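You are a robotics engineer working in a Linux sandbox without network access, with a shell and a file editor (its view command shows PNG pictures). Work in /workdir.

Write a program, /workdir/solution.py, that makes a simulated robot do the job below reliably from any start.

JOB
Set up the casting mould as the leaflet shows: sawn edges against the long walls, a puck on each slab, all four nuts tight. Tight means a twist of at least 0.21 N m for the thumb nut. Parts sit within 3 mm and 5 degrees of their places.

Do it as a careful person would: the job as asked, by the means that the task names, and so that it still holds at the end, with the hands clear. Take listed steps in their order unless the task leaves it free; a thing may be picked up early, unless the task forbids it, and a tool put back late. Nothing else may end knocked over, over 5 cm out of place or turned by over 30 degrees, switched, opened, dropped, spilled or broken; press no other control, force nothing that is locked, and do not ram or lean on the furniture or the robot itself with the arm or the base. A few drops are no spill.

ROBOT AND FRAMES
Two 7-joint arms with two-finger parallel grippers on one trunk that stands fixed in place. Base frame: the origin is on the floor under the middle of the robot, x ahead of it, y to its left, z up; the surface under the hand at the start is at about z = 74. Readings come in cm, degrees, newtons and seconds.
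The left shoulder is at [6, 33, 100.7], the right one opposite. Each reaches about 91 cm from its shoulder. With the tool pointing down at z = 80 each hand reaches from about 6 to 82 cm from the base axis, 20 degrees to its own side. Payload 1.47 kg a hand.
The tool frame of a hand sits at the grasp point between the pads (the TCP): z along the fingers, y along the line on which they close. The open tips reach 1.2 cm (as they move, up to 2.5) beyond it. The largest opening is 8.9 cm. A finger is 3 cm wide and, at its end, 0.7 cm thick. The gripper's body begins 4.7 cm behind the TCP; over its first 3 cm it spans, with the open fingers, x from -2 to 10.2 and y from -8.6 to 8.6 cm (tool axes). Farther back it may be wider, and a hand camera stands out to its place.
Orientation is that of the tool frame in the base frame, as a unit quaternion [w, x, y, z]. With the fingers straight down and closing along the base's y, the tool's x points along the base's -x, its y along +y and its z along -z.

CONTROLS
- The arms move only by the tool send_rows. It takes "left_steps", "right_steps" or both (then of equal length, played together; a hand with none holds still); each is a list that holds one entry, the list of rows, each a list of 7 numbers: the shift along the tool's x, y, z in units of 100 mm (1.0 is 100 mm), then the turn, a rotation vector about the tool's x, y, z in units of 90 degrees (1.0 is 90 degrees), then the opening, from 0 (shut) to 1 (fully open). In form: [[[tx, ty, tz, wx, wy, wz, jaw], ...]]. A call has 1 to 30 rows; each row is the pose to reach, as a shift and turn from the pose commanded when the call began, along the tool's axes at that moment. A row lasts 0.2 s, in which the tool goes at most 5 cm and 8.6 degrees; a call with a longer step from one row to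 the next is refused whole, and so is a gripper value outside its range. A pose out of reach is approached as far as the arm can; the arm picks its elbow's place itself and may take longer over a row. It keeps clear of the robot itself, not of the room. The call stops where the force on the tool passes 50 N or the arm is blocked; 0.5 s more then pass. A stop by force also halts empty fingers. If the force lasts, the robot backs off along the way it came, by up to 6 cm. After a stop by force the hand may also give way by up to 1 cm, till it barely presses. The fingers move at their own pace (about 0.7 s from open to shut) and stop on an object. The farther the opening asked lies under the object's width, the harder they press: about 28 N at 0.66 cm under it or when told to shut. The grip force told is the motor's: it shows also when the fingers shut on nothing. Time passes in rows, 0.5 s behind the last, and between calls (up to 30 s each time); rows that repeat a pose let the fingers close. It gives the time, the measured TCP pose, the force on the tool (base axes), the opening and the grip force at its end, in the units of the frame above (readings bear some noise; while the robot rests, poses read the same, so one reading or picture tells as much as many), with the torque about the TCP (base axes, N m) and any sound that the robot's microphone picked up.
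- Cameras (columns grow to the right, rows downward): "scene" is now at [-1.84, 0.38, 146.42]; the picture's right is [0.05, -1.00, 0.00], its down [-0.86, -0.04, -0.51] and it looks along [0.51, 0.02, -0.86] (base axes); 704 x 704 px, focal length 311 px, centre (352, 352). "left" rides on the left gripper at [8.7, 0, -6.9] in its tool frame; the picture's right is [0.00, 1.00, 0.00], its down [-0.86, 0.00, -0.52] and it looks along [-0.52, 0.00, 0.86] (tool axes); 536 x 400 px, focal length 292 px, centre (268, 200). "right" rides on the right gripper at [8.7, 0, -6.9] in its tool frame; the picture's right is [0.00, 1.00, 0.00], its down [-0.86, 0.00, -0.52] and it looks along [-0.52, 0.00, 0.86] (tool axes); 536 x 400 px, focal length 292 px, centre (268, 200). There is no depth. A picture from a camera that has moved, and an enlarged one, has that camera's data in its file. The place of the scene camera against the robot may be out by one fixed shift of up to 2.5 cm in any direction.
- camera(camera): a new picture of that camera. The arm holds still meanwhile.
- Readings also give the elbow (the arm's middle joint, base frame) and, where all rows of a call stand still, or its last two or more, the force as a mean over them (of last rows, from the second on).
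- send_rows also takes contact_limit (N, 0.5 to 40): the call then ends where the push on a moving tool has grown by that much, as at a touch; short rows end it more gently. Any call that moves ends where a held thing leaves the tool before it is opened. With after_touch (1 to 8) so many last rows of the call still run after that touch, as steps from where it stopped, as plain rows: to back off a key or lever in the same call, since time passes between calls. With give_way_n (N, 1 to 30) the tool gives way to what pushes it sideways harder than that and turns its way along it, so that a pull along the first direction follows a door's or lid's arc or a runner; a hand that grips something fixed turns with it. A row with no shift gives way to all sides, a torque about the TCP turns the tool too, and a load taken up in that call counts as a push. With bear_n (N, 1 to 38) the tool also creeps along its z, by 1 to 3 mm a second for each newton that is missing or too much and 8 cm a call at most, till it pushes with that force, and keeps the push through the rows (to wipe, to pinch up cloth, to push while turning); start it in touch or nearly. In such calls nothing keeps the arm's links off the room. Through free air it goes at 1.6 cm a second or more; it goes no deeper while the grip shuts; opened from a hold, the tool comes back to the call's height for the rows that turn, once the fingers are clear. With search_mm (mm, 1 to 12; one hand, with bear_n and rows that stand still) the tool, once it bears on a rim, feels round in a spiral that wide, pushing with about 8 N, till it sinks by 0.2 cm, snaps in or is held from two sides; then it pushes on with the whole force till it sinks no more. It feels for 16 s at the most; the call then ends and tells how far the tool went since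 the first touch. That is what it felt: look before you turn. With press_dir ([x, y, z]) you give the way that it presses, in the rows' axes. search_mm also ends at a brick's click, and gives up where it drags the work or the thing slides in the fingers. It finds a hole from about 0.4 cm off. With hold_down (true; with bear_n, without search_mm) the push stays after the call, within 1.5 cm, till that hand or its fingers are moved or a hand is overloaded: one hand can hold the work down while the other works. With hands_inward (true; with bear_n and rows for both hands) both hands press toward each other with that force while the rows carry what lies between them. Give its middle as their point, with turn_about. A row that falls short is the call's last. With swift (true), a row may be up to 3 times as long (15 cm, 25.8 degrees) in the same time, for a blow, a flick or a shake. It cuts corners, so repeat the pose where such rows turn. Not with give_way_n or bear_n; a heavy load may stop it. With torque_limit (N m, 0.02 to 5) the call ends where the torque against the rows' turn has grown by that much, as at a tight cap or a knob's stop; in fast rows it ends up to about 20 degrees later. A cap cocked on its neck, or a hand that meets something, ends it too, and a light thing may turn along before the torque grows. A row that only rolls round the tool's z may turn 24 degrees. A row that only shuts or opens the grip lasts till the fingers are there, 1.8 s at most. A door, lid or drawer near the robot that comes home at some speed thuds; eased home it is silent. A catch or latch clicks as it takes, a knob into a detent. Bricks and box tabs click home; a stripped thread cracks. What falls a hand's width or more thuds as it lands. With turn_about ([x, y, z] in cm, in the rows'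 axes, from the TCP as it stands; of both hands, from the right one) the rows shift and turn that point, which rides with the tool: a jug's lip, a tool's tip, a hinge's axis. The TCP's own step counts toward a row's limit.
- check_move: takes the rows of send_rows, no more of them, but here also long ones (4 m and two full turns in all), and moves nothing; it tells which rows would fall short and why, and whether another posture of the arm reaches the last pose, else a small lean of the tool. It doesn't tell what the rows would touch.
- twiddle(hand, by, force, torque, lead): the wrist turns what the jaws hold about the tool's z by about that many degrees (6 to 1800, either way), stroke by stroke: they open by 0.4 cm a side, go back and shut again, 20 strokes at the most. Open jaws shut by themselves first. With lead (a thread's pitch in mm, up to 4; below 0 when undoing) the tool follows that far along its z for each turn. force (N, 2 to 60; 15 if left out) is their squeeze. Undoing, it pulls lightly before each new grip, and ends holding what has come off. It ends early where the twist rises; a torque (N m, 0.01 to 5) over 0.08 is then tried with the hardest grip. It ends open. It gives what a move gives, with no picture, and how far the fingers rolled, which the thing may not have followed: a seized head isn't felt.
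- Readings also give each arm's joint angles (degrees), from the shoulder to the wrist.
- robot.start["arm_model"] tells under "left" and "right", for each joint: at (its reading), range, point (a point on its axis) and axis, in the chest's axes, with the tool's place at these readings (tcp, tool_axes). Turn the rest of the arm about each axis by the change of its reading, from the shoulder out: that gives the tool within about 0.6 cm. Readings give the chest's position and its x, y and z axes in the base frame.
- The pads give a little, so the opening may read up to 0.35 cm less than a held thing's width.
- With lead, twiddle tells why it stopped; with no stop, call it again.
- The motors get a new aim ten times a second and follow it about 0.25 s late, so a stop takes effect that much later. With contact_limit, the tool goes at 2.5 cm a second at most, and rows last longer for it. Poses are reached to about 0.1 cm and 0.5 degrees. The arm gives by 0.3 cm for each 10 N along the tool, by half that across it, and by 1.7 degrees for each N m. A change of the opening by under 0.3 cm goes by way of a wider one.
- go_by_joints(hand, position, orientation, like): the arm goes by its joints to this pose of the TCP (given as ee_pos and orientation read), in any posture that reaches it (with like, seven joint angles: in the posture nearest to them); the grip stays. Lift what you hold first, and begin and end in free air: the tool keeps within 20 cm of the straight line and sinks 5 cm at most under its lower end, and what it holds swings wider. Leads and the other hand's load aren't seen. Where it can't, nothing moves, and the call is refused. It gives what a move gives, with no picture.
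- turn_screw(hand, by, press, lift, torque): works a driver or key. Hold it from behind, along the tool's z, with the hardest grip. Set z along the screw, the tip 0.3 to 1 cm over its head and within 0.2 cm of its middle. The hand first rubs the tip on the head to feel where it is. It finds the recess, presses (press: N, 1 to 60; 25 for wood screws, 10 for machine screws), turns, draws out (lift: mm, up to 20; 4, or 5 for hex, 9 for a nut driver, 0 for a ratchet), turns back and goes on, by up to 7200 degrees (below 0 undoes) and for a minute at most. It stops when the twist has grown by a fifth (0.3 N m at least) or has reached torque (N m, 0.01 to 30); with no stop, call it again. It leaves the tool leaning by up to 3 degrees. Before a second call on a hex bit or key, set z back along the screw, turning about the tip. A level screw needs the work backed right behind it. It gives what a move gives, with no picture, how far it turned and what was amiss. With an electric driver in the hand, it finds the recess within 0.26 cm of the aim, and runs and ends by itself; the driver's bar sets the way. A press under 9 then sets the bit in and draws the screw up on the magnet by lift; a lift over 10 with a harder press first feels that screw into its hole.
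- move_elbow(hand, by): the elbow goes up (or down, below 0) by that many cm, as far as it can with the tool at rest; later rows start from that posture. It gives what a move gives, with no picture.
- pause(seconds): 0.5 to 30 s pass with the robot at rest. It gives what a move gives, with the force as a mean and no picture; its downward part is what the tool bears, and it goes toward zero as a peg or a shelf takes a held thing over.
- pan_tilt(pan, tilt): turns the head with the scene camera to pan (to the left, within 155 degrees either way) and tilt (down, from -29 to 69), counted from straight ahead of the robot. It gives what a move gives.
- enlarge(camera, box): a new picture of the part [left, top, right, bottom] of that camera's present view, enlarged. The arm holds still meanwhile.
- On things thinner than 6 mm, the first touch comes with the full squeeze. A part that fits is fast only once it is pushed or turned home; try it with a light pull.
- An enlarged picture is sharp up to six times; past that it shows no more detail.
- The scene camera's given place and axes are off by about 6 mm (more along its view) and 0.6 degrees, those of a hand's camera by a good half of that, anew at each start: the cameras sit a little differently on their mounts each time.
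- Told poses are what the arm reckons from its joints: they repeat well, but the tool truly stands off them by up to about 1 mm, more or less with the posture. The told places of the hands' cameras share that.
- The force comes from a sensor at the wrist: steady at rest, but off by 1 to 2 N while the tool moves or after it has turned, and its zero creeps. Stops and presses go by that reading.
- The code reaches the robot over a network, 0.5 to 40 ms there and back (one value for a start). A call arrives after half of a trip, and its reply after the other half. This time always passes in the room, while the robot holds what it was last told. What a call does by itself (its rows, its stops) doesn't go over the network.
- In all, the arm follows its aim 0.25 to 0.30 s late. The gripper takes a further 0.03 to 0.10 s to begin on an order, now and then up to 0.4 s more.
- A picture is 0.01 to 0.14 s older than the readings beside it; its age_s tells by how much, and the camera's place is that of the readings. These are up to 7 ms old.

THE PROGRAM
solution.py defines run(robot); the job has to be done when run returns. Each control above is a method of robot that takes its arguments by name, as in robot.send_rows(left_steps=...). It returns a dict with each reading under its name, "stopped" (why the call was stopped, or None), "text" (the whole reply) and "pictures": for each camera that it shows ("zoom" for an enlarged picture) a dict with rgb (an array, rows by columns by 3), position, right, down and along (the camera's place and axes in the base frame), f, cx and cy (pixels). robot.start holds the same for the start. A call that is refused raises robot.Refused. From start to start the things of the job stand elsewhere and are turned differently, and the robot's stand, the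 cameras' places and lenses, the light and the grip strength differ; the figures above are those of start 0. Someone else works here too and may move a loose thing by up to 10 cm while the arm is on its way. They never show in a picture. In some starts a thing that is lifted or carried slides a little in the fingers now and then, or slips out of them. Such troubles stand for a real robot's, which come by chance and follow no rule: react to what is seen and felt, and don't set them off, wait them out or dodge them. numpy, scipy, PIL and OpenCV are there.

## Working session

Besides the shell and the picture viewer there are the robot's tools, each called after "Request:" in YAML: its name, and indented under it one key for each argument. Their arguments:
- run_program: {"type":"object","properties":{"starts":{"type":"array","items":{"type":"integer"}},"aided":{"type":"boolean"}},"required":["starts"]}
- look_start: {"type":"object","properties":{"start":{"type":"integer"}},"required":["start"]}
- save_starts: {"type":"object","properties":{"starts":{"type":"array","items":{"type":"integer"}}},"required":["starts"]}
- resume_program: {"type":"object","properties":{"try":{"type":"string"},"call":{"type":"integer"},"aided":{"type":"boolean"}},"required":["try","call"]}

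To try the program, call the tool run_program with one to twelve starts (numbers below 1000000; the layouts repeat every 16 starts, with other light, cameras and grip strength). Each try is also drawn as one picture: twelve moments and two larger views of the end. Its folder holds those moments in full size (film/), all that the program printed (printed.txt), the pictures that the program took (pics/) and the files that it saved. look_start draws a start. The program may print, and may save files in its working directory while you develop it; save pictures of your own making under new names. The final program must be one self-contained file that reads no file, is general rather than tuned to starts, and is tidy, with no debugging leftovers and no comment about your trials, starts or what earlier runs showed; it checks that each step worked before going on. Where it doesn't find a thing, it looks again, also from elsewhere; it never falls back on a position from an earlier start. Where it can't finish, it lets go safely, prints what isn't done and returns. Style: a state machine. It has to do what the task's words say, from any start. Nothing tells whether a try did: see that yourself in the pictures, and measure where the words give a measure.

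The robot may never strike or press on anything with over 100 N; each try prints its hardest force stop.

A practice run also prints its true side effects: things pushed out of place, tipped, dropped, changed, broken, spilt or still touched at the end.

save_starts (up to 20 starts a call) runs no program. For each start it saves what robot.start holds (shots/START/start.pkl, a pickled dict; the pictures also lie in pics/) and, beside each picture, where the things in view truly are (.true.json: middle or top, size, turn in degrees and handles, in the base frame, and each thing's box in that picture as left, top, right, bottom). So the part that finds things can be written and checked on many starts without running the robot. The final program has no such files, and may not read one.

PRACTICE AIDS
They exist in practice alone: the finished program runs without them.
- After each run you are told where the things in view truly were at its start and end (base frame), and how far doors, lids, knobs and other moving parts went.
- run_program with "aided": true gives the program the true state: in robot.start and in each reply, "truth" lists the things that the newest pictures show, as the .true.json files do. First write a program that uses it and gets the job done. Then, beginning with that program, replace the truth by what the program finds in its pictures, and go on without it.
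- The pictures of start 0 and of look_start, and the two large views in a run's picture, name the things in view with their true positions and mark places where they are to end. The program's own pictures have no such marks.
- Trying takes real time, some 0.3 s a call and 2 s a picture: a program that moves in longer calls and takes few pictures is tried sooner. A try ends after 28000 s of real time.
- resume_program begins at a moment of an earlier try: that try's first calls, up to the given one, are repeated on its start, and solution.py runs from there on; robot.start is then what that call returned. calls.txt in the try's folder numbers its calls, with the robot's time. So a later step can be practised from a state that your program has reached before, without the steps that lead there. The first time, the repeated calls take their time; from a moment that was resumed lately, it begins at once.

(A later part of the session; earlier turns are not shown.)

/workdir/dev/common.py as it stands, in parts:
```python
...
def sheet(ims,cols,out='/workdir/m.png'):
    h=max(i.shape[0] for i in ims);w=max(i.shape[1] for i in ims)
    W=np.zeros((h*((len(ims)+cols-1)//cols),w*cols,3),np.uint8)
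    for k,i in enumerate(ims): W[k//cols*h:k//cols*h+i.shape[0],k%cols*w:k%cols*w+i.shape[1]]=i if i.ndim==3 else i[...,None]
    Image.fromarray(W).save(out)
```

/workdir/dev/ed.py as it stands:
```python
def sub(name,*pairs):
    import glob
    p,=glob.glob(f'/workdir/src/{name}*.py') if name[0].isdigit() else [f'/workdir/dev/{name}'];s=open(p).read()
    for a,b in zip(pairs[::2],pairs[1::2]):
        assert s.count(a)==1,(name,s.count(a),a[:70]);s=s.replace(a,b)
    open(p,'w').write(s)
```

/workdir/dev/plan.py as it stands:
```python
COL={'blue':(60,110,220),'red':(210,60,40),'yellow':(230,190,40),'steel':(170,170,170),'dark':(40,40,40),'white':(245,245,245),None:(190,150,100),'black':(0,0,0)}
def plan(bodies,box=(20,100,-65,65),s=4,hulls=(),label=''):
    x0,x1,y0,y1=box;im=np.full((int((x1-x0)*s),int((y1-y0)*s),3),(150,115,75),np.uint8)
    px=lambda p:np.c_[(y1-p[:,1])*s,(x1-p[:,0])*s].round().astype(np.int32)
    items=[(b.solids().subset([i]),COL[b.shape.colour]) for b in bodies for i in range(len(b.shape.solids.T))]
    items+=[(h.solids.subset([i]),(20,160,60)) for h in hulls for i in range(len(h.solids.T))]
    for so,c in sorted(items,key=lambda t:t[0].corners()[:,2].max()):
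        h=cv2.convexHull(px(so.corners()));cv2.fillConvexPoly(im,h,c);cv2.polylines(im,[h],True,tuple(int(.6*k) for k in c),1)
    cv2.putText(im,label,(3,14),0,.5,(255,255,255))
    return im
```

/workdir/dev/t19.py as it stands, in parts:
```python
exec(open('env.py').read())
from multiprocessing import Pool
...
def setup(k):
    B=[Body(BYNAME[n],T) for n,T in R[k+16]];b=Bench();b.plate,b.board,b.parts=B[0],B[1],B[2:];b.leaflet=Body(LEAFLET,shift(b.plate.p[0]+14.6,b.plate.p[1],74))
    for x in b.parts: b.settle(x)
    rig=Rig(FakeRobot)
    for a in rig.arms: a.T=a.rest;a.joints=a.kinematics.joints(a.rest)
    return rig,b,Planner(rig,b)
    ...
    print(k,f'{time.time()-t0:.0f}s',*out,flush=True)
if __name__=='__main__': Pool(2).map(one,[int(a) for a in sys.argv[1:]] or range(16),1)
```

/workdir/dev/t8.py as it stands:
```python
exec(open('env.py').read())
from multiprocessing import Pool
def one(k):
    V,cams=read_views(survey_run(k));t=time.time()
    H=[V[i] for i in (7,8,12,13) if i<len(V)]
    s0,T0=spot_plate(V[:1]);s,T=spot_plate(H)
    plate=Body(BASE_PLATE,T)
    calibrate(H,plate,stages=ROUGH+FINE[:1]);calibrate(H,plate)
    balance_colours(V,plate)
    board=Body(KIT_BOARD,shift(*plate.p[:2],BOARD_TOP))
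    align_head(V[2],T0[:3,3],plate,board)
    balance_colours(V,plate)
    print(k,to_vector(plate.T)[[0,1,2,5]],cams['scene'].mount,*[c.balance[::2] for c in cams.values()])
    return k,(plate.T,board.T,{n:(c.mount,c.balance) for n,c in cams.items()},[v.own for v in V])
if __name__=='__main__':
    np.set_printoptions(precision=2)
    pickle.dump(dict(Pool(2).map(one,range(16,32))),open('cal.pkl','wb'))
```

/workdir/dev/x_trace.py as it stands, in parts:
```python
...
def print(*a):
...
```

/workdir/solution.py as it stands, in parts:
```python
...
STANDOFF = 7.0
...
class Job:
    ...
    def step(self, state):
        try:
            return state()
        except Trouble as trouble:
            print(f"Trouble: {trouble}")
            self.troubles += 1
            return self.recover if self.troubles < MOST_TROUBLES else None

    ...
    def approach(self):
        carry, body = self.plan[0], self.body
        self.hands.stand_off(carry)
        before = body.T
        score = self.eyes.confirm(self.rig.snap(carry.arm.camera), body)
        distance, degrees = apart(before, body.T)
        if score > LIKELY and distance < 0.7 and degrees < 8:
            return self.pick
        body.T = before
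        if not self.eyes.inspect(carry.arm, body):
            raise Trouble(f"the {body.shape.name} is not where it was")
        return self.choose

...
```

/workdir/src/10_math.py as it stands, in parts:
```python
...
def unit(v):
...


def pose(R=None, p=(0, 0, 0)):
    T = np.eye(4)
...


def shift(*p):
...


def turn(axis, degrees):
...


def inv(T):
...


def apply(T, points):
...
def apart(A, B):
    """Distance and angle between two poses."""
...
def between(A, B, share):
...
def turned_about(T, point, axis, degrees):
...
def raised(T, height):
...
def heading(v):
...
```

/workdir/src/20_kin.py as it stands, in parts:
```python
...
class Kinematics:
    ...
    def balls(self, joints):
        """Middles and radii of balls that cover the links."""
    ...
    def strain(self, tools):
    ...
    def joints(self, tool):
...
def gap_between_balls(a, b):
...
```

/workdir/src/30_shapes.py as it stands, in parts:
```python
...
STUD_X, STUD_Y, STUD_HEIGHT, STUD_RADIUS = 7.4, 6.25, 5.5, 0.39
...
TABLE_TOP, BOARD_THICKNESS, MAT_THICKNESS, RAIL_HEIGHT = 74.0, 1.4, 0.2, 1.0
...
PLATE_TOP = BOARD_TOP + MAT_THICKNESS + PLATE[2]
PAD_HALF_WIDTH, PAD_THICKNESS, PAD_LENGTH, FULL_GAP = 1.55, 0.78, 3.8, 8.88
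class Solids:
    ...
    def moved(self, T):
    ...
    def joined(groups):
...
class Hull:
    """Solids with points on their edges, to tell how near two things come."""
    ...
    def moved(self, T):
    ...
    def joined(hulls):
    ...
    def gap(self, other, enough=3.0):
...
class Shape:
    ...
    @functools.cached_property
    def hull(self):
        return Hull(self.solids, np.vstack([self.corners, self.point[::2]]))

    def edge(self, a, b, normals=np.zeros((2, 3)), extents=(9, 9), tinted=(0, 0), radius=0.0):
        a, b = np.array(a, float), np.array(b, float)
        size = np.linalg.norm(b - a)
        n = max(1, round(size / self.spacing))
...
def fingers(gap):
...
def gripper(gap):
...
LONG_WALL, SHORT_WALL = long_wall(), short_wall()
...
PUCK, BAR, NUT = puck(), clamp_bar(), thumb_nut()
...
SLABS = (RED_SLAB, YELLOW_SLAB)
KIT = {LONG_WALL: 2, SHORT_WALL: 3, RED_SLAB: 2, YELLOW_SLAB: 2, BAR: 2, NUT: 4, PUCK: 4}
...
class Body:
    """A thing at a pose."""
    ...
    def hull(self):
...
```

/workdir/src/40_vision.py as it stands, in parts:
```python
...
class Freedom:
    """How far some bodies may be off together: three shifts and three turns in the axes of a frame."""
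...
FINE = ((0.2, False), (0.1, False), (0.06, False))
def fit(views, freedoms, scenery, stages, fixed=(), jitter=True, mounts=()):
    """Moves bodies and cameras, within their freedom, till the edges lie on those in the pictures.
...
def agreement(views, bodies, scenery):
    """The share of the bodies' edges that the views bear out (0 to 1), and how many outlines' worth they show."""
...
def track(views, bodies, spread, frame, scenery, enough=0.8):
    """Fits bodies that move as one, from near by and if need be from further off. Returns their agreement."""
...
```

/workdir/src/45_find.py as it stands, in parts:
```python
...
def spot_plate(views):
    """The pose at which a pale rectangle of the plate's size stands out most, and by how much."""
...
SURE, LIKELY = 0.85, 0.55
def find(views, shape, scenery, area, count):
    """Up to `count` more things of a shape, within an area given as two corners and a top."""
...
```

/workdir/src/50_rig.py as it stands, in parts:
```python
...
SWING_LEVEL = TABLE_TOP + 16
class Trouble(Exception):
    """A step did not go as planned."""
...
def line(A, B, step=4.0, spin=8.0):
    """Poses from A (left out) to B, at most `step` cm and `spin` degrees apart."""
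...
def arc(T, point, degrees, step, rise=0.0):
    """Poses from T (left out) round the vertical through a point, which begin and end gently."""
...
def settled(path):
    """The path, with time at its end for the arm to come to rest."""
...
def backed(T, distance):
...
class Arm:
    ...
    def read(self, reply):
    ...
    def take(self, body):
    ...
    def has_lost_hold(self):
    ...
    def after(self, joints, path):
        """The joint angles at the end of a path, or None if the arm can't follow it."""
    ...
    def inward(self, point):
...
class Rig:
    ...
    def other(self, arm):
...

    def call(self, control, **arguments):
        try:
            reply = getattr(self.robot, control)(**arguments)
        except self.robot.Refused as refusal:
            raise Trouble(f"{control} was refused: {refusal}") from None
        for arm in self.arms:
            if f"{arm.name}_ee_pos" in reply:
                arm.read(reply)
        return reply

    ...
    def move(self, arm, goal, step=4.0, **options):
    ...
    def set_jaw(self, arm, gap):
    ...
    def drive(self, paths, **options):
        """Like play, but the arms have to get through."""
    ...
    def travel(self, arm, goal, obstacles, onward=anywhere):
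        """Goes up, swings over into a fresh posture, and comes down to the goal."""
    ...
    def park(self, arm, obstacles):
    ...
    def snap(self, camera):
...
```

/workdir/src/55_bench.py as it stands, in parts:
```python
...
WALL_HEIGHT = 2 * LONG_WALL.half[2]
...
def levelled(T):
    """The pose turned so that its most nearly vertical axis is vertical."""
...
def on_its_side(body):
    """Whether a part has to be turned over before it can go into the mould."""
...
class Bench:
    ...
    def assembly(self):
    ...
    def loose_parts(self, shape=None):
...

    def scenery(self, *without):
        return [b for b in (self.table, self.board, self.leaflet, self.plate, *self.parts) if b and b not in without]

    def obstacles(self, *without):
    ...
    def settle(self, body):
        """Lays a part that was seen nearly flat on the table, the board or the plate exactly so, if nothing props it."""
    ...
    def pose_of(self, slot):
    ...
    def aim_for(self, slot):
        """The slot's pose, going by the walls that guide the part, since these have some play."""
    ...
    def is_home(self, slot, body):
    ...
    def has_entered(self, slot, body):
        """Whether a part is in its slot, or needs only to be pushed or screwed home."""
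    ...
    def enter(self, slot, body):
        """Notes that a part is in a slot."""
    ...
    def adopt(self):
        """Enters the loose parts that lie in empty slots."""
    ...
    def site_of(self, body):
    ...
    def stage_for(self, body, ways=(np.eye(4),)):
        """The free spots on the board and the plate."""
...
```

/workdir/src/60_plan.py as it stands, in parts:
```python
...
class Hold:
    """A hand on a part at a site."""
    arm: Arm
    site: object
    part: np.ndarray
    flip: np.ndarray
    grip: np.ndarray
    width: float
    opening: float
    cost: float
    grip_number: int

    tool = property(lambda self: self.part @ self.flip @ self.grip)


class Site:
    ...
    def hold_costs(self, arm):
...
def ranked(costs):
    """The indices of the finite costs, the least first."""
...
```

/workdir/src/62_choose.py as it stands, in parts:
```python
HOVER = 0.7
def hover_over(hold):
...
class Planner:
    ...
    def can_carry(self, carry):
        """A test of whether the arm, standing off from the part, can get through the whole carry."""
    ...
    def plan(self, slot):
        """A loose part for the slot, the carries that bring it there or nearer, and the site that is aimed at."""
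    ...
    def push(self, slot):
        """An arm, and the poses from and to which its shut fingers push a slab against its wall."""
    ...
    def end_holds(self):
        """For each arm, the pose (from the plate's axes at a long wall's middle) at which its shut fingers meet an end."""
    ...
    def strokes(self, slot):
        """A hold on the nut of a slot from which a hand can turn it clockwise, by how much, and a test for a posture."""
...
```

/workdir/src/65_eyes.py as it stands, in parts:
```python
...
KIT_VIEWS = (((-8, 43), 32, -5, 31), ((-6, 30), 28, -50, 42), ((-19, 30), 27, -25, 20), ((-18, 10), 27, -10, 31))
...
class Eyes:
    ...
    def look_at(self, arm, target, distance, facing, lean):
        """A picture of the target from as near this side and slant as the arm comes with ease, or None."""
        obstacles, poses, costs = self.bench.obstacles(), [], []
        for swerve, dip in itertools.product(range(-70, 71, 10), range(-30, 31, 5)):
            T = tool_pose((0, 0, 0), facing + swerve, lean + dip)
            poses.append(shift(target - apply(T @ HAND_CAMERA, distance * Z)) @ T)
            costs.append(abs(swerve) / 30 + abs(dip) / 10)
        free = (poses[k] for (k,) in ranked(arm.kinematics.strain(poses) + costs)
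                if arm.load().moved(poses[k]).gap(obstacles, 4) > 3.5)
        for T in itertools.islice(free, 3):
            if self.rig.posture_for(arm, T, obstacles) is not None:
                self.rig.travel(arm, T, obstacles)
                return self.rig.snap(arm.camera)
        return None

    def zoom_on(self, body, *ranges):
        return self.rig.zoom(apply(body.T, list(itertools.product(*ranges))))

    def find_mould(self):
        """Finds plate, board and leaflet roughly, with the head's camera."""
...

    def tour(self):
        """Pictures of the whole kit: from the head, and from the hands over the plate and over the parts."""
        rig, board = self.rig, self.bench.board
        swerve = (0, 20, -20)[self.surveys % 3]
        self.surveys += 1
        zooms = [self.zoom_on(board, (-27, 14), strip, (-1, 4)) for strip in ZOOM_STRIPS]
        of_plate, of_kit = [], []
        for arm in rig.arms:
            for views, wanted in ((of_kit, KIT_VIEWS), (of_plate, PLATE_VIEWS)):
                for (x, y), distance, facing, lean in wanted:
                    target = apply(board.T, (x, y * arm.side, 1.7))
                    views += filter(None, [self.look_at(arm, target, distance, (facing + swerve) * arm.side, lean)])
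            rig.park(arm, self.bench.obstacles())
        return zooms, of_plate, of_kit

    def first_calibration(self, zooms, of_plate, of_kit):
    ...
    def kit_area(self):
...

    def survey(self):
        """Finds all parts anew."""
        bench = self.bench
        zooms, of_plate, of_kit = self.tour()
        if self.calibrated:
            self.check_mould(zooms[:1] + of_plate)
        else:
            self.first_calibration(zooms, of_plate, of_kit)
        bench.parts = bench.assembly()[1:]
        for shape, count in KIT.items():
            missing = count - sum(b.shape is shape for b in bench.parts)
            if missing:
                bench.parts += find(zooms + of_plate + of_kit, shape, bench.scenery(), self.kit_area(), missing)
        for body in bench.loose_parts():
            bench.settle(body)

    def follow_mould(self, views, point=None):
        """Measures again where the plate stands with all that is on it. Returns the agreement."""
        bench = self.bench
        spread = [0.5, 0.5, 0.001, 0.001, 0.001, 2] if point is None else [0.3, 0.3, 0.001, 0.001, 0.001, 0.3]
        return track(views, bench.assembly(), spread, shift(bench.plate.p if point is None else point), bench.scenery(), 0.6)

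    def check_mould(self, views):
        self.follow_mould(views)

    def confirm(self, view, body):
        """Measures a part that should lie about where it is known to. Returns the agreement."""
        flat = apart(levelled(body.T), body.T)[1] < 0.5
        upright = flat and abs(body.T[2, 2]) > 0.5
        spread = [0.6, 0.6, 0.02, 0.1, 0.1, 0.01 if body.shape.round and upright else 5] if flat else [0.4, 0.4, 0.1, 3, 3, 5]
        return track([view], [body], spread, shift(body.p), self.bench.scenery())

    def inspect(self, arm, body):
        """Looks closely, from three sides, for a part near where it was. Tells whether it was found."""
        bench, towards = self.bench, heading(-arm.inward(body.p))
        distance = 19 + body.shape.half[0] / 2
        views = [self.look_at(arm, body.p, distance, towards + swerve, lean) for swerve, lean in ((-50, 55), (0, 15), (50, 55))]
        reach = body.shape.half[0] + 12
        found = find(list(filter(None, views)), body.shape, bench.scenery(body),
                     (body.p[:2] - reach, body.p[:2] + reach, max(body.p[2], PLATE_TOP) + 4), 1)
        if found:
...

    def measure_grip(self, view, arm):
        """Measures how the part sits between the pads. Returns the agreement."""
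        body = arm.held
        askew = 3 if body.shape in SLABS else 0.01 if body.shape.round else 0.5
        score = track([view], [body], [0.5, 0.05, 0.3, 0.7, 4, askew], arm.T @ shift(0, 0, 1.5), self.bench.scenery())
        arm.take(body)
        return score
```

```bash
cd /workdir/dev && python3 - <<'E'
from ed import sub
sub('60','''    tool = property(lambda self: self.part @ self.flip @ self.grip)''','''    pose = property(lambda self: self.part @ self.flip)
    tool = property(lambda self: self.pose @ self.grip)''')
s=open('/workdir/src/65_eyes.py').read()
a=s.index('    def survey(self):');b=s.index('    def confirm(self')
s=s[:a]+'''    def survey(self):
        """Finds all parts anew."""
        bench = self.bench
        zooms, of_plate, of_kit = self.tour()
        if not self.calibrated:
            self.first_calibration(zooms, of_plate, of_kit)
        doubted = [(slot, slot.body, slot.done) for slot in self.check_mould(zooms[:1] + of_plate)]
        for slot, _, _ in doubted:
            slot.body, slot.done = None, False
        bench.parts = bench.assembly()[1:]
        for shape in KIT:
            if bench.missing(shape):
                bench.parts += find(zooms + of_plate + of_kit, shape, bench.scenery(), self.kit_area(), bench.missing(shape))
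        bench.adopt()
        for slot, body, done in doubted:
            if not slot.body and bench.missing(slot.shape):
                slot.body, slot.done = body, done
                bench.parts.append(body)
        for body in bench.loose_parts():
            bench.settle(body)

    def register(self, views):
        """Corrects the poses of views so that they agree on where the mould is."""
        for view in views:
            view.jitter = 3 * view.camera.jitter
        if views:
            fit(views, [], self.bench.scenery(), ((0.35, False),) + FINE, self.bench.assembly())

    def follow_mould(self, views, point=None):
        """Measures again where the plate stands with all that is on it. Tells whether the views showed it."""
        bench, bodies = self.bench, self.bench.assembly()
        spread = [0.5, 0.5, 0.001, 0.001, 0.001, 2] if point is None else [0.3, 0.3, 0.001, 0.001, 0.001, 1]
        frame, before = shift(bench.plate.p if point is None else point), [body.T for body in bodies]
        if track(views, bodies, spread, frame, bench.scenery(), 0.65) < LIKELY:
            for body, T in zip(bodies, before):
                body.T = T
            return False
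        for slot in bench.slots:
            if slot.body and slot.shape in (LONG_WALL, BAR):
                slot.body.T = between(slot.body.T, bench.pose_of(slot), 0.3)
        play = [Freedom(body, [0.05, 0.05, 0.001, 0.001, 0.001, 0.3]) for body in bodies[1:]]
        fit(views, [Freedom(bodies, spread, frame)] + play, bench.scenery(), FINE, jitter=False)
        return True

    def check_mould(self, views):
        """Measures the mould from all round. Returns the slots whose parts aren't seen in them."""
        bench, doubted = self.bench, []
        if not self.follow_mould(views):
            change = spot_plate(views)[1] @ inv(bench.plate.T)
            for motion in (change, inv(change)):
                for body in bench.assembly():
                    body.T = motion @ body.T
                if self.follow_mould(views):
                    break
            else:
                raise Trouble("the mould was not found")
        self.register(views)
        for slot in bench.slots:
            if slot.body and agreement(views, [slot.body], bench.scenery())[1] > 1:
                seen = Body(slot.shape, slot.body.T)
                spread = [0.4, 0.4, 0.2, 2, 2, 0.01 if slot.shape.round else 2]
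                score = track(views, [seen], spread, shift(seen.p), bench.scenery(slot.body), 0.65)
                if score < 0.5 or not bench.has_entered(slot, seen):
                    doubted.append(slot)
                elif not bench.is_home(slot, seen) or not slot.done:
                    bench.enter(slot, seen)
        return doubted

'''+s[b:]
a=s.index('    def measure_grip(')
s=s[:a]+'''    def measure_grip(self, views, body):
        """Measures how a part sits in the hands that hold it. Returns the agreement."""
        arms = self.rig.holders(body)
        if len(arms) == 2:
            spread, frame = [0.4, 0.2, 0.3, 1, 5, 2], shift(body.p)
        else:
            askew = 3 if body.shape in SLABS else 0.01 if body.shape.round else 0.5
            spread = [0.5, 0.05, 0.5, 0.7, 8, askew] if len(views) > 1 else [0.3, 0.05, 0.1, 0.5, 1.5, askew]
            frame = arms[0].T @ shift(0, 0, 1.5)
        score = track(views, [body], spread, frame, self.bench.scenery())
        for arm in arms:
            arm.take(body)
        return score

    def line_up(self, body, point, careful):
        """Measures a held part against the mould near a point; in doubt, the free hand looks on from the side."""
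        rig, before = self.rig, body.T
        arms = rig.holders(body)
        views = [rig.snap(arm.camera) for arm in arms]
        if not self.follow_mould(views, point):
            raise Trouble("the mould is not where it was")
        if len(arms) == 1:
            if not careful and self.measure_grip(views, body) > 0.75 and body.moved_since(before) < 0.25:
                return
            body.T, watcher = before, rig.other(arms[0])
            arms[0].take(body)
            facing = 45 if body.shape is LONG_WALL or body.shape in SLABS else 75
            views += filter(None, [self.look_at(watcher, body.p - Z, 24, -facing * watcher.side, 75)])
        self.register(views[2 - len(arms):])
        if self.measure_grip(views, body) < LIKELY:
            raise Trouble(f"the {body.shape.name} is not seen in the hand as it should be")
'''
open('/workdir/src/65_eyes.py','w').write(s)
sub('65','''        obstacles, poses, costs = self.bench.obstacles(), [], []
''','''        obstacles, other, poses, costs = self.bench.obstacles(), self.rig.other(arm), [], []
''','''        free = (poses[k] for (k,) in ranked(arm.kinematics.strain(poses) + costs)
                if arm.load().moved(poses[k]).gap(obstacles, 4) > 3.5)
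''','''        other_hand = Hull.joined([gripper(FULL_GAP).moved(T) for T in (other.T, backed(other.T, STANDOFF), raised(other.T, -6))])
        in_the_way, other_links = Hull.joined([obstacles, other_hand]), other.kinematics.balls(other.joints)
        free = (poses[k] for (k,) in ranked(arm.kinematics.strain(poses) + costs)
                if arm.load().moved(poses[k]).gap(in_the_way, 4) > 3.5
                and gap_between_balls(arm.kinematics.balls(arm.kinematics.joints(poses[k])), other_links) > 6)
''','''    def tour(self):''','''    def tour(self, kit_views=KIT_VIEWS):''','((of_kit, KIT_VIEWS),','((of_kit, kit_views),',
'''            self.check_mould(zooms[:1] + of_plate)''' if False else 'def zoom_on','def zoom_on')
sub('30','''    def hull(self):
        return self.shape.hull.moved(self.T)''','''    def hull(self):
        return self.shape.hull.moved(self.T)

    def moved_since(self, T):
        """How far any corner is from where it was at the pose T."""
        return np.linalg.norm(apply(self.T, self.shape.corners) - apply(T, self.shape.corners), axis=1).max()''')
sub('55','''    def scenery(self''','''    def missing(self, shape):
        return KIT[shape] - sum(b.shape is shape for b in self.parts)

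    def scenery(self''')
sub('50','''    def call(self, control''','''    def holders(self, body):
        return [arm for arm in self.arms if arm.held is body]

    def call(self, control''')
E
cat > /workdir/src/70_hands.py <<'E'

# ---------------------------------------------------------------------------
# Handling
# ---------------------------------------------------------------------------

BOTH_HANDS = dict(hands_inward=True, bear_n=12)
NUDGES = [np.zeros(3)] + [apply(turn(Z, a), radius * X) for radius, angles in
                          ((0.13, (90, 270, 0, 180)), (0.24, range(45, 405, 45))) for a in angles]


class Hands:
    def __init__(self, rig, bench, eyes, planner):
        self.rig, self.bench, self.eyes, self.planner = rig, bench, eyes, planner

    def feel(self, arm, goal, limit=4.0, step=0.3):
        """Goes slowly to the goal, or till the hand touches something. Returns the way that is left."""
        self.rig.play({arm: line(arm.T, goal, step, 3)}, contact_limit=limit)
        return apart(arm.T, goal)[0]

    def stand_off(self, hold, onward):
        """Brings the open hand to where it can look at the part and then go straight in."""
        arm, rig = hold.arm, self.rig
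        if not rig.other(arm).held:
            rig.park(rig.other(arm), self.bench.obstacles())
        arm.jaw = FULL_GAP
        rig.travel(arm, backed(hold.tool, STANDOFF), self.bench.obstacles(), onward)

    def reach_in(self, arm, tool, opening):
        """Goes in from the stand-off till the open fingers are round the part."""
        arm.jaw = opening
        self.rig.drive({arm: line(arm.T, backed(tool, 3.5), 0.9)})
        if abs(arm.gap - opening) > 0.3:
            self.rig.set_jaw(arm, opening)
        left = self.feel(arm, tool)
        if left > 0.45:
            raise Trouble("the fingers met something on their way in")
        if left > 0.15:
            self.rig.move(arm, backed(arm.T, 0.2))

    def grasp(self, hold, body):
        arm = hold.arm
        body.T = body.T @ hold.flip
        self.reach_in(arm, body.T @ hold.grip, hold.opening)
        self.rig.set_jaw(arm, 0)
        if not -0.55 < arm.gap - hold.width < 0.4:
            raise Trouble(f"the {body.shape.name} is not squarely between the pads")
        planned = inv(hold.grip)
        arm.held, arm.grip = body, shift((apply(inv(arm.T), body.p) - planned[:3, 3]) * [1, 0, 1]) @ planned
        arm.width = arm.gap
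        body.T = arm.T @ arm.grip

    def check_hold(self, body):
        if any(arm.has_lost_hold() for arm in self.rig.holders(body)):
            raise Trouble(f"the {body.shape.name} slipped out of the fingers")

    def guide(self, body, path, **options):
        """Takes a part through these poses, with one hand or between two."""
        arms = self.rig.holders(body)
        self.rig.play({arm: [T @ inv(body.T) @ arm.T for T in path] for arm in arms},
                      **options, **(BOTH_HANDS if len(arms) == 2 else {}))
        body.T = between(arms[0].T @ arms[0].grip, arms[-1].T @ arms[-1].grip, 0.5)
        self.check_hold(body)

    def bring(self, body, T, onward=anywhere):
        """Carries a part to a pose, over whatever is in the way."""
        arms = self.rig.holders(body)
        if len(arms) == 2:
            high = raised(body.T, max(0, T[2, 3] - body.p[2]))
            self.guide(body, settled(line(body.T, high, 0.8) + line(high, T, 1.0, 2)), contact_limit=15)
        else:
            self.rig.travel(arms[0], T @ inv(arms[0].grip), self.bench.obstacles(body), onward)
            self.check_hold(body)

    def lift(self, body, height=1.5):
        goal = raised(body.T, height)
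        self.guide(body, line(body.T, goal, 0.5), contact_limit=15)
        if goal[2, 3] - body.p[2] > 0.4:
            raise Trouble(f"the {body.shape.name} does not come up")

    def sink(self, body, T, height, limit, step):
        """Lowers a part till it is at a height above the pose T, or touches. Returns its height then."""
        self.guide(body, line(body.T, raised(T, height), step, 1), contact_limit=limit)
        return body.p[2] - T[2, 3]

    def lower(self, body, T):
        """Lowers a part all the way to the pose T, giving way to its guides. Returns the height that is left."""
        arms = self.rig.holders(body)
        unloaded = sum(arm.force for arm in arms)
        for _ in range(5):
            if body.p[2] - T[2, 3] < 0.55 or self.sink(body, T, 0.35, 6, 0.3) < 0.55:
                return self.sink(body, T, -0.3, 3, 0.08)
            T = shift(np.clip((sum(arm.force for arm in arms) - unloaded) / 50, -0.1, 0.1) * [1, 1, 0]) @ T
        return body.p[2] - T[2, 3]

    def hover(self, body, T):
        """Takes a part from its lookout to a pose just above its place."""
        over = pose(T[:3, :3], np.r_[T[:2, 3], max(T[2, 3], body.p[2])])
        self.guide(body, settled(line(body.T, over, 0.5, 2) + line(over, T, 0.4)), contact_limit=5)

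    def feel_in(self, body, T, entry, nudges):
        """Tries spots round the pose T till the part goes in between its guides. Returns that pose, or None."""
        clear = entry + 0.35
        for nudge in nudges:
            aim = shift(nudge) @ T
            self.guide(body, settled([raised(body.T, T[2, 3] + clear - body.p[2]), raised(aim, clear)]))
            height = self.sink(body, aim, entry - 0.75, 2.5, 0.07)
            if height < entry - 0.5:
                return aim
            clear = max(height, entry) + 0.2
        return None

    def look_out(self, body, slot, T, careful):
        """Holds a part where the camera sees both it and its place, and measures them."""
        arms, bench = self.rig.holders(body), self.bench
        aside = unit(((T @ inv(arms[0].grip))[:3, 1] if len(arms) == 1 else X) * [1, 1, 0])
        aside *= np.sign(aside @ (bench.plate.p - T[:3, 3] + arms[0].inward(T[:3, 3])))
        lookout = shift(aside * (0 if slot.shape in (PUCK, *SLABS) else 2.5)) @ raised(T, slot.entry + HOVER + 0.4)
        load = Hull.joined([arm.load().moved(inv(arm.grip)) for arm in arms])
        while load.moved(lookout).gap(bench.obstacles(body)) < 0.9 and lookout[2, 3] < SWING_LEVEL:
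            lookout = raised(lookout, 0.7)
        self.bring(body, lookout, self.planner.can_reach(arms[0], *(U @ inv(arms[0].grip) for U in (lookout, T))))
        self.eyes.line_up(body, T[:3, 3], careful)
        self.check_hold(body)

    def place(self, body, slot, offset):
        """Lines a held part up with its slot by sight and by touch, and lowers it there."""
        for attempt in range(3):
            self.look_out(body, slot, self.bench.aim_for(slot) @ offset, attempt > 0 or slot.shape is SHORT_WALL)
            T = self.bench.aim_for(slot) @ offset
            self.hover(body, raised(T, slot.entry + 0.45))
            aim = self.feel_in(body, T, slot.entry, NUDGES[:(1, 5, 13)[attempt]]) if slot.entry else T
            if aim is not None and self.lower(body, aim) < (0.3 if attempt < 2 else slot.entry - 1):
                return
            self.lift(body, max(0.3, T[2, 3] + slot.entry + 0.6 - body.p[2]))
        raise Trouble(f"the {slot.name} does not go in")

    def set_down(self, body, hold):
        self.bring(body, hover_over(hold) @ inv(hold.grip), self.planner.can_put(hold))
        self.eyes.measure_grip([self.rig.snap(hold.arm.camera)], body)
        self.hover(body, raised(hold.pose, min(hold.site.entry, 3)))
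        if self.lower(body, hold.pose) > 0.8:
            raise Trouble(f"something is under the {body.shape.name}")

    def release(self, arm, opening=0.0):
        """Lets go, draws back and opens wide."""
        arm.held = None
        self.rig.set_jaw(arm, max(opening, arm.gap + 0.5))
        self.withdraw(arm)

    def withdraw(self, arm):
        path = [backed(arm.T, d) for d in (0.4, 1, 1.8, 2.8, 4, 5.5, 6.6, STANDOFF)]
        if gripper(FULL_GAP).moved(path[-1]).gap(self.bench.obstacles()) < 0.8:
            path += line(path[-1], raised(path[-1], 3), 1.0)
        self.rig.play({arm: settled(path)})
        self.rig.set_jaw(arm, FULL_GAP)

    def clasp(self, wall):
        """Takes a long wall that stands on the plate by its ends, between the shut fingers of both hands."""
        rig, frame = self.rig, shift(wall.p) @ turn(Z, (heading(wall.T[:3, 1]) + 90) % 180 - 90)
        holds = self.planner.end_holds()
        for arm, T in holds.items():
            high, far = (frame @ shift(x, arm.side, z) @ T for x, z in ((0, 3.5), (self.bench.plate.p[0] + STUD_X - wall.p[0], 7)))
            rig.set_jaw(arm, 0)
            rig.travel(arm, high, self.bench.obstacles(), self.planner.can_reach(arm, high, far, raised(far, -7)))
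        rig.drive({arm: line(arm.T, frame @ shift(0, 0.5 * arm.side, 0) @ T, 0.5) for arm, T in holds.items()}, contact_limit=5)
        rig.play({arm: [arm.T] * 6 for arm in rig.arms}, **BOTH_HANDS)
        gaps = [apply(inv(frame), arm.T[:3, 3])[1] - T[1, 3] for arm, T in holds.items()]
        if abs(gaps[0] - gaps[1]) > 0.8:
            raise Trouble("the hands don't bear on the long wall's ends")
        wall.T = shift(np.mean(gaps) * frame[:3, 1]) @ wall.T
        for arm in rig.arms:
            arm.take(wall)
            arm.width = 0

    def unclasp(self):
        paths = {}
        for arm in self.rig.arms:
            arm.held, clear = None, shift(1.2 * arm.side * Y) @ arm.T
            paths[arm] = line(arm.T, clear, 0.3) + line(clear, backed(clear, STANDOFF + 2), 1.5)
        self.rig.drive(paths)
        for arm in self.rig.arms:
            self.rig.set_jaw(arm, FULL_GAP)

    def push_home(self, slot):
        """Pushes a slab against its wall with the shut fingers. Returns the arm that did it."""
        rig, bench = self.rig, self.bench
        arm, high, start, end, onward = self.planner.push(slot)
        rig.park(rig.other(arm), bench.obstacles())
        rig.set_jaw(arm, 0)
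        rig.travel(arm, high, bench.obstacles(), onward)
        if self.feel(arm, start) > 0.3:
            raise Trouble(f"the fingers don't get behind the {slot.name}")
        way = unit(end[:3, 3] - start[:3, 3])
        self.feel(arm, shift(-1.0 * way) @ end, 4, 0.3)
        self.feel(arm, end, 3, 0.07)
        slot.body.T = bench.aim_for(slot)
        eased = shift(-0.5 * way) @ arm.T
        rig.drive({arm: line(arm.T, eased, 0.25) + line(eased, raised(eased, WALL_HEIGHT + 3), 1.3)})
        rig.set_jaw(arm, FULL_GAP)
        return arm
E
cat > /workdir/src/75_nuts.py <<'E'

# ---------------------------------------------------------------------------
# The thumb nuts
# ---------------------------------------------------------------------------

THREAD_PITCH = 0.125
THREAD_START = 0.67
NUT_WIDTH = 3.05
SEATING_TWIST, WANTED_TWIST = 0.17, 0.32


class Wrench:
    def __init__(self, hands):
        self.hands, self.rig, self.bench, self.eyes = hands, hands.rig, hands.bench, hands.eyes

    def stroke(self, arm, axis, degrees, press=0.0):
        """Turns the gripped nut clockwise till the twist rises. Returns how far it went, and whether that stopped it."""
        start = arm.T
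        path = arc(raised(start, -press), axis, -degrees, 8, -THREAD_PITCH * degrees / 360)
        stopped = self.rig.play({arm: path + path[-1:]}, torque_limit=SEATING_TWIST)
        return apart(start, arm.T)[1], bool(stopped)

    def is_caught(self, arm):
        """Whether the thread holds the gripped nut against a light pull."""
        start = arm.T
        caught = self.hands.feel(arm, raised(start, 0.6), 3, 0.06) > 0.2
        if caught:
            self.rig.move(arm, start)
        return caught

    def start(self, nut, slot, hold):
        """Sets a held nut on its stud and turns it till the thread has caught."""
        arm, hands = hold.arm, self.hands
        for attempt in range(3):
            hands.look_out(nut, slot, self.bench.pose_of(slot) @ hold.flip, attempt > 0)
            T = self.bench.pose_of(slot) @ hold.flip
            for nudge in NUDGES[:(1, 5, 13)[attempt]]:
                hands.hover(nut, shift(nudge) @ raised(T, slot.entry + 0.3))
                if hands.sink(nut, shift(nudge) @ T, THREAD_START - 0.3, 3, 0.06) < slot.entry + 0.1:
                    self.stroke(arm, nut.p, (hold.site.spins - 1) * SPIN_STEP, 0.08)
                    if self.is_caught(arm):
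                        return
                hands.lift(nut, max(0.1, T[2, 3] + slot.entry + 0.5 - nut.p[2]))
        raise Trouble(f"the {slot.name} does not catch")

    def locate(self, arm, slot):
        """Measures where the stud is, and how high the nut sits on it."""
        view, nut = self.rig.snap(arm.camera), slot.body
        seen = self.eyes.follow_mould([view], nut.p)
        home = self.bench.pose_of(slot)
        nut.T = raised(home, nut.p[2] - home[2, 3])
        if not seen or track([view], [nut], [0.03, 0.03, 0.3, 0.5, 0.5, 0.01], shift(nut.p), self.bench.scenery()) < 0.45:
            raise Trouble(f"the {slot.name} is not seen on its stud")
        return float(np.clip(nut.p[2] - home[2, 3], 0, slot.entry))

    def twist(self, arm, axis):
        """The torque on the hand about the stud."""
        return arm.torque[2] + np.cross(arm.T[:3, 3] - axis, arm.force)[2] / 100

    def cinch(self, arm, axis):
        """Grips hard and turns in small steps, reading the twist at rest. Tells whether it came up to that wanted."""
        rig = self.rig
        rig.play({arm: [arm.T] * 3})
        unloaded = self.twist(arm, axis)
        rig.set_jaw(arm, 0)
        turned, step, twist = 0.0, 0.5, 0.0
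        while turned < 25:
            rig.play({arm: settled([turned_about(arm.T, axis, Z, -step)])})
            turned, gain, twist = turned + step, self.twist(arm, axis) - unloaded - twist, self.twist(arm, axis) - unloaded
            if twist > WANTED_TWIST:
                return True
            step = float(np.clip(step * 0.08 / max(gain, 0.04), 0.3, 2.0))
        return False

    def tighten(self, slot):
        """Runs a started nut down stroke by stroke, and makes it tight."""
        rig, hands = self.rig, self.hands
        hold, degrees, onward = hands.planner.strokes(slot)
        arm = hold.arm
        hands.stand_off(hold, onward)
        height = self.locate(arm, slot)

        def start():
            return raised(self.bench.pose_of(slot), height) @ hold.flip @ hold.grip

        hands.reach_in(arm, start(), hold.opening)
        total = unseen = 0
        for _ in range(round(3600 / degrees) + 4):
            axis = self.bench.pose_of(slot)[:3, 3]
            rig.set_jaw(arm, NUT_WIDTH - 0.28)
            turned, seated = self.stroke(arm, axis, degrees)
            total, unseen, height = total + turned, unseen + turned, max(0, height - THREAD_PITCH * turned / 360)
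            rig.set_jaw(arm, hold.opening)
            rig.play({arm: settled(arc(arm.T, axis, turned, 18)[:-1] + [start()])}, swift=True)
            if (seated or (height < 0.02 and unseen > 500)) and self.cinch(arm, axis):
                slot.body.T = self.bench.pose_of(slot)
                hands.release(arm, hold.opening)
                return
            if seated or unseen > 500:
                slot.body.T = raised(self.bench.pose_of(slot), height)
                height, unseen = (height + self.locate(arm, slot)) / 2, 0
                rig.move(arm, start())
        raise Trouble(f"the {slot.name} does not get tight")
E
cat > /workdir/src/80_job.py <<'E'

# ---------------------------------------------------------------------------
# The job, as a state machine: each state does one step, checks it and returns the next state
# ---------------------------------------------------------------------------

MOST_TROUBLES = 6
MOST_PLANS = 12


class Job:
    def __init__(self, robot):
        self.rig, self.bench = Rig(robot), Bench()
        self.eyes, self.planner = Eyes(self.rig, self.bench), Planner(self.rig, self.bench)
        self.hands = Hands(self.rig, self.bench, self.eyes, self.planner)
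        self.wrench = Wrench(self.hands)
        self.slot = self.body = self.plan = self.target = self.stand = None
        self.troubles, self.plans = collections.Counter(), collections.Counter()

    def run(self):
        state = self.begin
        while state:
            state = self.step(state)

    def step(self, state):
        try:
            return state()
        except Trouble as trouble:
            print(f"Trouble: {trouble}")
            self.troubles[self.slot] += 1
            return self.let_go if state == self.put_back else self.report if state == self.let_go else self.put_back

    def begin(self):
        for arm in self.rig.arms:
            self.rig.park(arm, self.bench.obstacles())
        if self.troubles[self.slot] >= MOST_TROUBLES:
            return self.report
        if not self.bench.plate:
            self.eyes.find_mould()
        return self.survey

    def survey(self):
        self.eyes.survey()
        return self.choose

    def choose(self):
        self.slot = next((slot for slot in self.bench.slots if not slot.done), None)
        self.plans[self.slot] += 1
        if not self.slot:
            return self.review
        if self.plans[self.slot] > MOST_PLANS:
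            raise Trouble(f"the {self.slot.name} comes no nearer to its place")
        if self.slot.body:
            return self.tighten if self.slot.shape is NUT else self.push_home
        self.body, self.plan, self.target = self.planner.plan(self.slot)
        return self.approach

    def approach(self):
        carry, body = self.plan[0], self.body
        self.hands.stand_off(carry.pick, self.planner.can_carry(carry))
        before = body.T
        score = self.eyes.confirm(self.rig.snap(carry.arm.camera), body)
        distance, degrees = apart(before, body.T)
        if score > LIKELY and distance < 0.7 and degrees < 8:
            return self.pick
        body.T = before
        if not self.eyes.inspect(carry.arm, body):
            raise Trouble(f"the {body.shape.name} is not where it was")
        return self.choose

    def pick(self):
        self.hands.grasp(self.plan[0].pick, self.body)
        self.hands.lift(self.body)
        return self.deliver

    def deliver(self):
        site = self.plan[0].put.site
        if site.origin is None:
            return self.hand_over if site.aloft else self.set_down
        return self.start_nut if self.slot.shape is NUT else self.fit_in

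    def hand_over(self):
        give, carry, body = self.plan[0].put, self.plan[1], self.body
        self.hands.bring(body, give.pose, self.planner.can_put(give))
        self.hands.stand_off(carry.pick, self.planner.can_carry(carry))
        views = [self.rig.snap(arm.camera) for arm in (give.arm, carry.arm)]
        if self.eyes.measure_grip(views, body) < LIKELY:
            raise Trouble(f"the {body.shape.name} is not seen in the hand as it should be")
        seen = Body(body.shape, body.T)
        track(views[1:], [seen], [0.1] * 3 + [0.5] * 3, seen.T, [])
        self.hands.grasp(carry.pick, seen)
        carry.arm.held = body
        self.plan.pop(0)
        self.hands.release(give.arm, give.opening)
        self.rig.park(give.arm, self.bench.obstacles())
        return self.deliver

    def set_down(self):
        put = self.plan[0].put
        self.hands.set_down(self.body, put)
        self.hands.release(put.arm, put.opening)
        self.body.T = put.part
        if self.eyes.confirm(self.rig.snap(put.arm.camera), self.body) < LIKELY and not self.eyes.inspect(put.arm, self.body):
            raise Trouble(f"the {self.body.shape.name} did not stay where it was put")
        if put.site is self.target and self.body.moved_since(put.part) < 1.5:
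            self.rig.park(put.arm, self.bench.obstacles())
            return self.fit_in_with_both_hands
        return self.choose

    def fit_in(self):
        put = self.plan[0].put
        self.hands.place(self.body, self.slot, inv(put.site.origin) @ put.pose)
        self.hands.release(put.arm, put.opening)
        return self.verified([put.arm])

    def fit_in_with_both_hands(self):
        self.hands.clasp(self.body)
        self.stand = self.body.T
        self.hands.place(self.body, self.slot, np.eye(4))
        self.hands.unclasp()
        return self.verified(self.rig.arms)

    def push_home(self):
        self.body = self.slot.body
        return self.verified([self.hands.push_home(self.slot)])

    def verified(self, arms):
        """Looks with these hands whether the part is in its slot."""
        views, slot, body = [self.rig.snap(arm.camera) for arm in arms], self.slot, self.body
        slot.body = None
        self.eyes.follow_mould(views, body.p)
        body.T = levelled(raised(body.T, self.bench.pose_of(slot)[2, 3] - body.p[2]))
        if self.eyes.confirm(views[0], body) < LIKELY or not self.bench.has_entered(slot, body):
            raise Trouble(f"the {slot.name} is not seen in its place")
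        self.bench.enter(slot, body)
        return self.choose

    def start_nut(self):
        put = self.plan[0].put
        self.wrench.start(self.body, self.slot, put)
        self.hands.release(put.arm, put.opening)
        self.bench.enter(self.slot, self.body)
        return self.tighten

    def tighten(self):
        self.wrench.tighten(self.slot)
        self.slot.done = True
        return self.choose

    def review(self):
        """Looks the finished mould over from all round."""
        for arm in self.rig.arms:
            self.rig.park(arm, self.bench.obstacles())
        zooms, views, _ = self.eyes.tour(())
        if self.eyes.check_mould(zooms[:1] + views):
            self.eyes.survey()
        return self.report if all(slot.done for slot in self.bench.slots) else self.choose

    def put_back(self):
        """After trouble: sets down what is still held."""
        hands, body = self.hands, self.body
        for arm in self.rig.arms:
            if arm.held:
                self.rig.call("pause", seconds=1)
                arm.held = None if arm.has_lost_hold() else arm.held
        arms = self.rig.holders(body) if body else []
        if len(arms) == 2:
            hands.bring(body, raised(self.stand, STUD_HEIGHT + 1))
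            hands.lower(body, self.stand)
        elif arms:
            arm, hold = arms[0], self.plan[0].pick
            hands.get_clear(self.rig.other(arm))
            self.rig.park(self.rig.other(arm), self.bench.obstacles())
            if hold.site.aloft:
                hold = self.bench.stage_for(body).hold(arm, hold.grip_number) or self.plan[0].put
            hands.lift(body, max(0.5, PLATE_TOP + STUD_HEIGHT + 0.7 - body.hull().points[:, 2].min()))
            hands.set_down(body, hold)
        return self.let_go

    def let_go(self):
        if all(arm.held for arm in self.rig.arms):
            self.hands.unclasp()
        for arm in self.rig.arms:
            self.hands.get_clear(arm)
        return self.begin if self.troubles[self.slot] <= MOST_TROUBLES else self.report

    def report(self):
        undone = [slot.name for slot in self.bench.slots if not slot.done]
        print("Not done: " + ", ".join(undone) if undone else "The mould is set up and all four nuts are tight.")


def run(robot):
    Job(robot).run()
E
python3 - <<'E'
from ed import sub
sub('10','import copy\n','import collections\nimport copy\n')
sub('62','''    def can_put(self, hold):
        """A test of whether the arm, hovering with the part, can lower it and draw back."""
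        path = line(hover_over(hold), hold.tool) + line(hold.tool, backed(hold.tool, STANDOFF))
        return lambda joints: hold.arm.after(joints, path) is not None
''','''    def can_reach(self, arm, *poses):
        """A test of whether the arm, at the first of the poses, can go through the others and draw back."""
        path = [T for A, B in zip(poses, poses[1:] + (backed(poses[-1], STANDOFF),)) for T in line(A, B)]
        return lambda joints: arm.after(joints, path) is not None

    def can_put(self, hold):
        return self.can_reach(hold.arm, hover_over(hold), hold.tool)
''')
sub('70','''    def clasp(self, wall):''','''    def get_clear(self, arm):
        """Frees a hand, wherever it is; what it still holds is first lowered till it rests on something."""
        if arm.held:
            self.feel(arm, raised(arm.T, TABLE_TOP - arm.T[2, 3]), 3)
        if arm.held or gripper(FULL_GAP).moved(arm.T).gap(self.bench.obstacles()) < 2.5:
            self.release(arm, arm.gap + 0.8)
        elif arm.gap < FULL_GAP - 0.5:
            self.rig.set_jaw(arm, FULL_GAP)

    def clasp(self, wall):''')
E
cd /workdir/dev; export OMP_NUM_THREADS=1 OPENBLAS_NUM_THREADS=1 PYTHONUNBUFFERED=1; python3 t8.py >/dev/null; python3 t12.py | sort | sed 's/ | re.*| th/ | th/; s/(t[01])//g'; time python3 t19.py | sort -n
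```

```text
16 21s lo 92 82 | sh 89 88 84 | th 95 89 86(t90) 84 | pu 95 94 82 79
17 11s lo 90 82 | sh 94 90 88 | th 93 86 77 72(t53) | pu 97 96 90 89
18 18s lo 98 91 | sh 95 89 88 | th 97 95 81 79(t68) | pu 97 95 80[d0.23 t0/0] 60[d0.16 t22/45]
19 10s lo 96 93 | sh 94 85 77 | th 95 94 94 78(t91) | pu 97 93 93 84
20 12s lo 98 89 | sh 95 88 82 | th 98 95 95 80(t51) | pu 98 97 96 95
21 10s lo 94 93 | sh 96 91 89 | th 98 96 88(t90) 81 | pu 97 96 93 91
22 14s lo 92 90 | sh 96 88 88 | th 96 94 94 75[d0.29 t54/50] | pu 95 87 85 79
23 15s lo 86 84 | sh 94[d0.25 t83/82] 91 86 | th 95 94 94 91 | pu 93 90 86 84
24 10s lo 85 80 | sh 89 87 85 | th 97 96 94 86 | pu 91 91 83 80
25 25s lo 97 87 | sh 95 94 90 | th 97 95 94 62 | pu 95 87 81 76
26 9s lo 97 93 | sh 89 87 83[d0.24 t10/10] | th 96 95 93 92 | pu 96 94 92 92
27 10s lo 97 92 | sh 88[d0.64 t17/0] 83 83 | th 96 95 94 87 | pu 95 94 91 84
28 13s lo 96 87 | sh 95 89 82 | th 97 96 95 85 | pu 98 97 87 87
29 7s lo 88 84 | sh 96[d0.64 t1/0] 93 86 | th 97 96 85 79(t59) | pu 91[d0.42 t90/90] 88 84 77[d1.59 t1/0]
30 13s lo 89 89 | sh 97[d0.59 t0/0] 96[d1.00 t1/0] 95[d0.47 t82/82] | th 94 94 92 81(t15) | pu 91 87 85 MISSING
31 9s lo 99 97 | sh 98 90 82 | th 95 95 93 75 | pu 96 93 92 82
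0 12s [4 r:10/0>A65/90 s-4 $2.3 + l:A-115/0>0/0 s0 $0.2 8s]
1 16s [2 r:-10/0>80/0 s0 $0.5 + l:-100/15>0/15 s-0 $0.5 5s] [6 r:-0/28>95/30 s-0 $3.8 0s] [8 r:-0/15>-80/15 s0 $0.8 + r:100/28>93/28 s1 $2.2 4s] [14 l:-13/45>0/40 s-7 $8.0 3s]
2 6s [4 FAIL]
3 25s [2 r:-1/0>80/0 s0 $0.5 + l:-100/15>0/15 s-0 $0.6 5s] [6 r:-0/28>95/30 s-0 $3.8 0s] [12 FAIL] [18 r:-144/39>15/52 s-1 $4.3 4s]
4 13s [7 FAIL] [14 FAIL]
5 22s [1 l:5/0>A-115/0 s3 $0.9 + r:A65/90>90/0 s-3 $1.2 10s] [4 r:-41/9>A-65/0 s2 $1.0 + l:A-25/90>-0/40 s-4 $1.1 9s]
6 30s [1 l:-5/15>A130/90 s-3 $1.3 + r:A-65/15>90/15 s3 $0.9 9s] [4 r:9/28>A115/28 s-5 $2.7 + l:A-25/90>0/40 s-4 $1.2 8s] [5 r:-5/0>-80/0 s0 $0.6 + l:-80/28>-93/28 s1 $2.6 6s] [7 r:-2/28>95/30 s1 $4.2 5s]
7 57s [3 r:-144/9>A115/30 s-1 $0.9 + l:A-52/61>0/15 s-3 $0.6 9s] [4 FAIL] [12 r:3/59>100/60 s2 $4.1 11s]
8 41s [2 r:0/15>160/15 s-0 $0.5 + l:-20/15>0/15 s-0 $0.5 13s] [4 r:-18/15>A-73/33 s2 $1.4 + l:A-40/64>0/28 s-3 $0.8 11s] [5 r:18/0>-80/0 s0 $0.4 + l:-80/28>-93/28 s1 $2.3 5s] [6 r:-0/28>95/30 s-0 $3.8 0s] [8 r:0/15>-80/15 s0 $0.8 + r:100/28>93/28 s1 $2.2 7s]
9 27s [5 r:-0/28>98/31 s-0 $4.2 7s] [7 r:-0/15>-100/15 s0 $0.7 + l:-100/40>-94/40 s-1 $2.5 5s] [12 FAIL]
10 7s [0 l:-0/15>-90/15 s9 $7.8 3s]
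11 18s [3 r:13/0>A115/30 s-2 $1.1 + l:A-52/61>-0/15 s-2 $0.4 11s] [4 FAIL]
12 61s [0 l:0/40>-90/40 s4 $4.2 3s] [12 l:17/60>20/60 s2 $5.2 13s]
13 15s [12 FAIL]
14 13s [4 r:-31/9>A-65/0 s1 $0.7 + l:A-37/90>-0/28 s-3 $0.7 9s]
15 19s [4 r:-25/0>A-65/0 s2 $1.3 + l:A-15/90>-0/50 s-4 $2.3 8s] [5 r:-0/28>98/31 s-0 $4.2 8s] [7 l:-0/50>-90/50 s-1 $3.8 0s]
real	3m18.950s
user	6m10.787s
sys	0m8.723s
```

```bash
cd /workdir/dev && export OMP_NUM_THREADS=1 OPENBLAS_NUM_THREADS=1 PYTHONUNBUFFERED=1 && cat > t27.py <<'E'
_n=__name__;__name__='x';src=open('t19.py').read().replace("exec(open('env.py').read())","");__name__=_n
exec(open('env.py').read());exec(src.split("if __name__")[0])
ims=[]
for k in (1,2,3,4,7,9,10,11):
    rig,b,P=setup(k);c=b.plate.p
    ims.append(plan([b.board,b.plate,b.leaflet]+b.parts,(c[0]-30,c[0]+20,c[1]-58,c[1]+62),5.5,label=f'{k} {c[0]:.0f},{c[1]:.0f}'))
    for x in b.parts:
        if on_its_side(x) or (x.shape is BAR and abs(x.T[2,2])<.98): print(k,x.shape.name,x.p.round(1),'x',x.T[:3,0].round(2),'z',x.T[:3,2].round(2),[np.min(b.site_of(x).hold_costs(a)).round(1).item() for a in rig.arms])
sheet(ims,2)
E
python3 t27.py
```

```text
1 clamp bar [71.  25.7 76.5] x [1.   0.08 0.  ] z [ 0.03 -0.38  0.92] [2.5, 7.3]
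1 thumb nut [52.  29.3 75.4] x [-0.4  -0.89 -0.23] z [-0.77  0.19  0.61] [0.7, inf]
2 short wall [ 73.5 -38.3  74.5] x [ 1.   -0.02 -0.  ] z [-0.02 -1.   -0.  ] [inf, inf]
2 thumb nut [47.8 23.8 75.6] x [-0.14 -0.94 -0.3 ] z [-0.93  0.02  0.37] [1.2, 0.3]
3 thumb nut [52.4 31.2 75.6] x [ 0.59 -0.81  0.04] z [-0.81 -0.59 -0.01] [2.6, 2.5]
3 puck [51.7 -4.5 75.2] x [-0.22 -0.98  0.02] z [-0.98  0.22  0.01] [4.3, 3.6]
4 clamp bar [69.5 25.5 76.5] x [1.   0.08 0.  ] z [ 0.04 -0.43  0.9 ] [inf, inf]
4 thumb nut [47.1 27.7 75.4] x [-0.65 -0.76 -0.05] z [-0.61  0.49  0.62] [2.0, inf]
7 short wall [ 66.8 -49.8  75.5] x [0.81 0.58 0.1 ] z [ 0.59 -0.8  -0.13] [inf, 0.7]
7 short wall [ 46.6 -42.8  74.5] x [-0.1   0.99  0.  ] z [ 0.99  0.1  -0.  ] [inf, inf]
7 puck [46.6 -1.7 75.2] x [ 0.05 -1.   -0.01] z [-1.   -0.05  0.01] [3.7, 4.0]
9 thumb nut [51.9 28.4 75.4] x [-0.28 -0.9  -0.33] z [-0.79  0.02  0.61] [0.6, 1.7]
9 puck [53.   1.9 75.2] x [-0.09  1.   -0.01] z [1.   0.09 0.01] [3.8, 4.1]
11 short wall [ 56.5 -45.5  74.5] x [ 0.97  0.23 -0.  ] z [ 0.23 -0.97  0.  ] [inf, 1.0]
```

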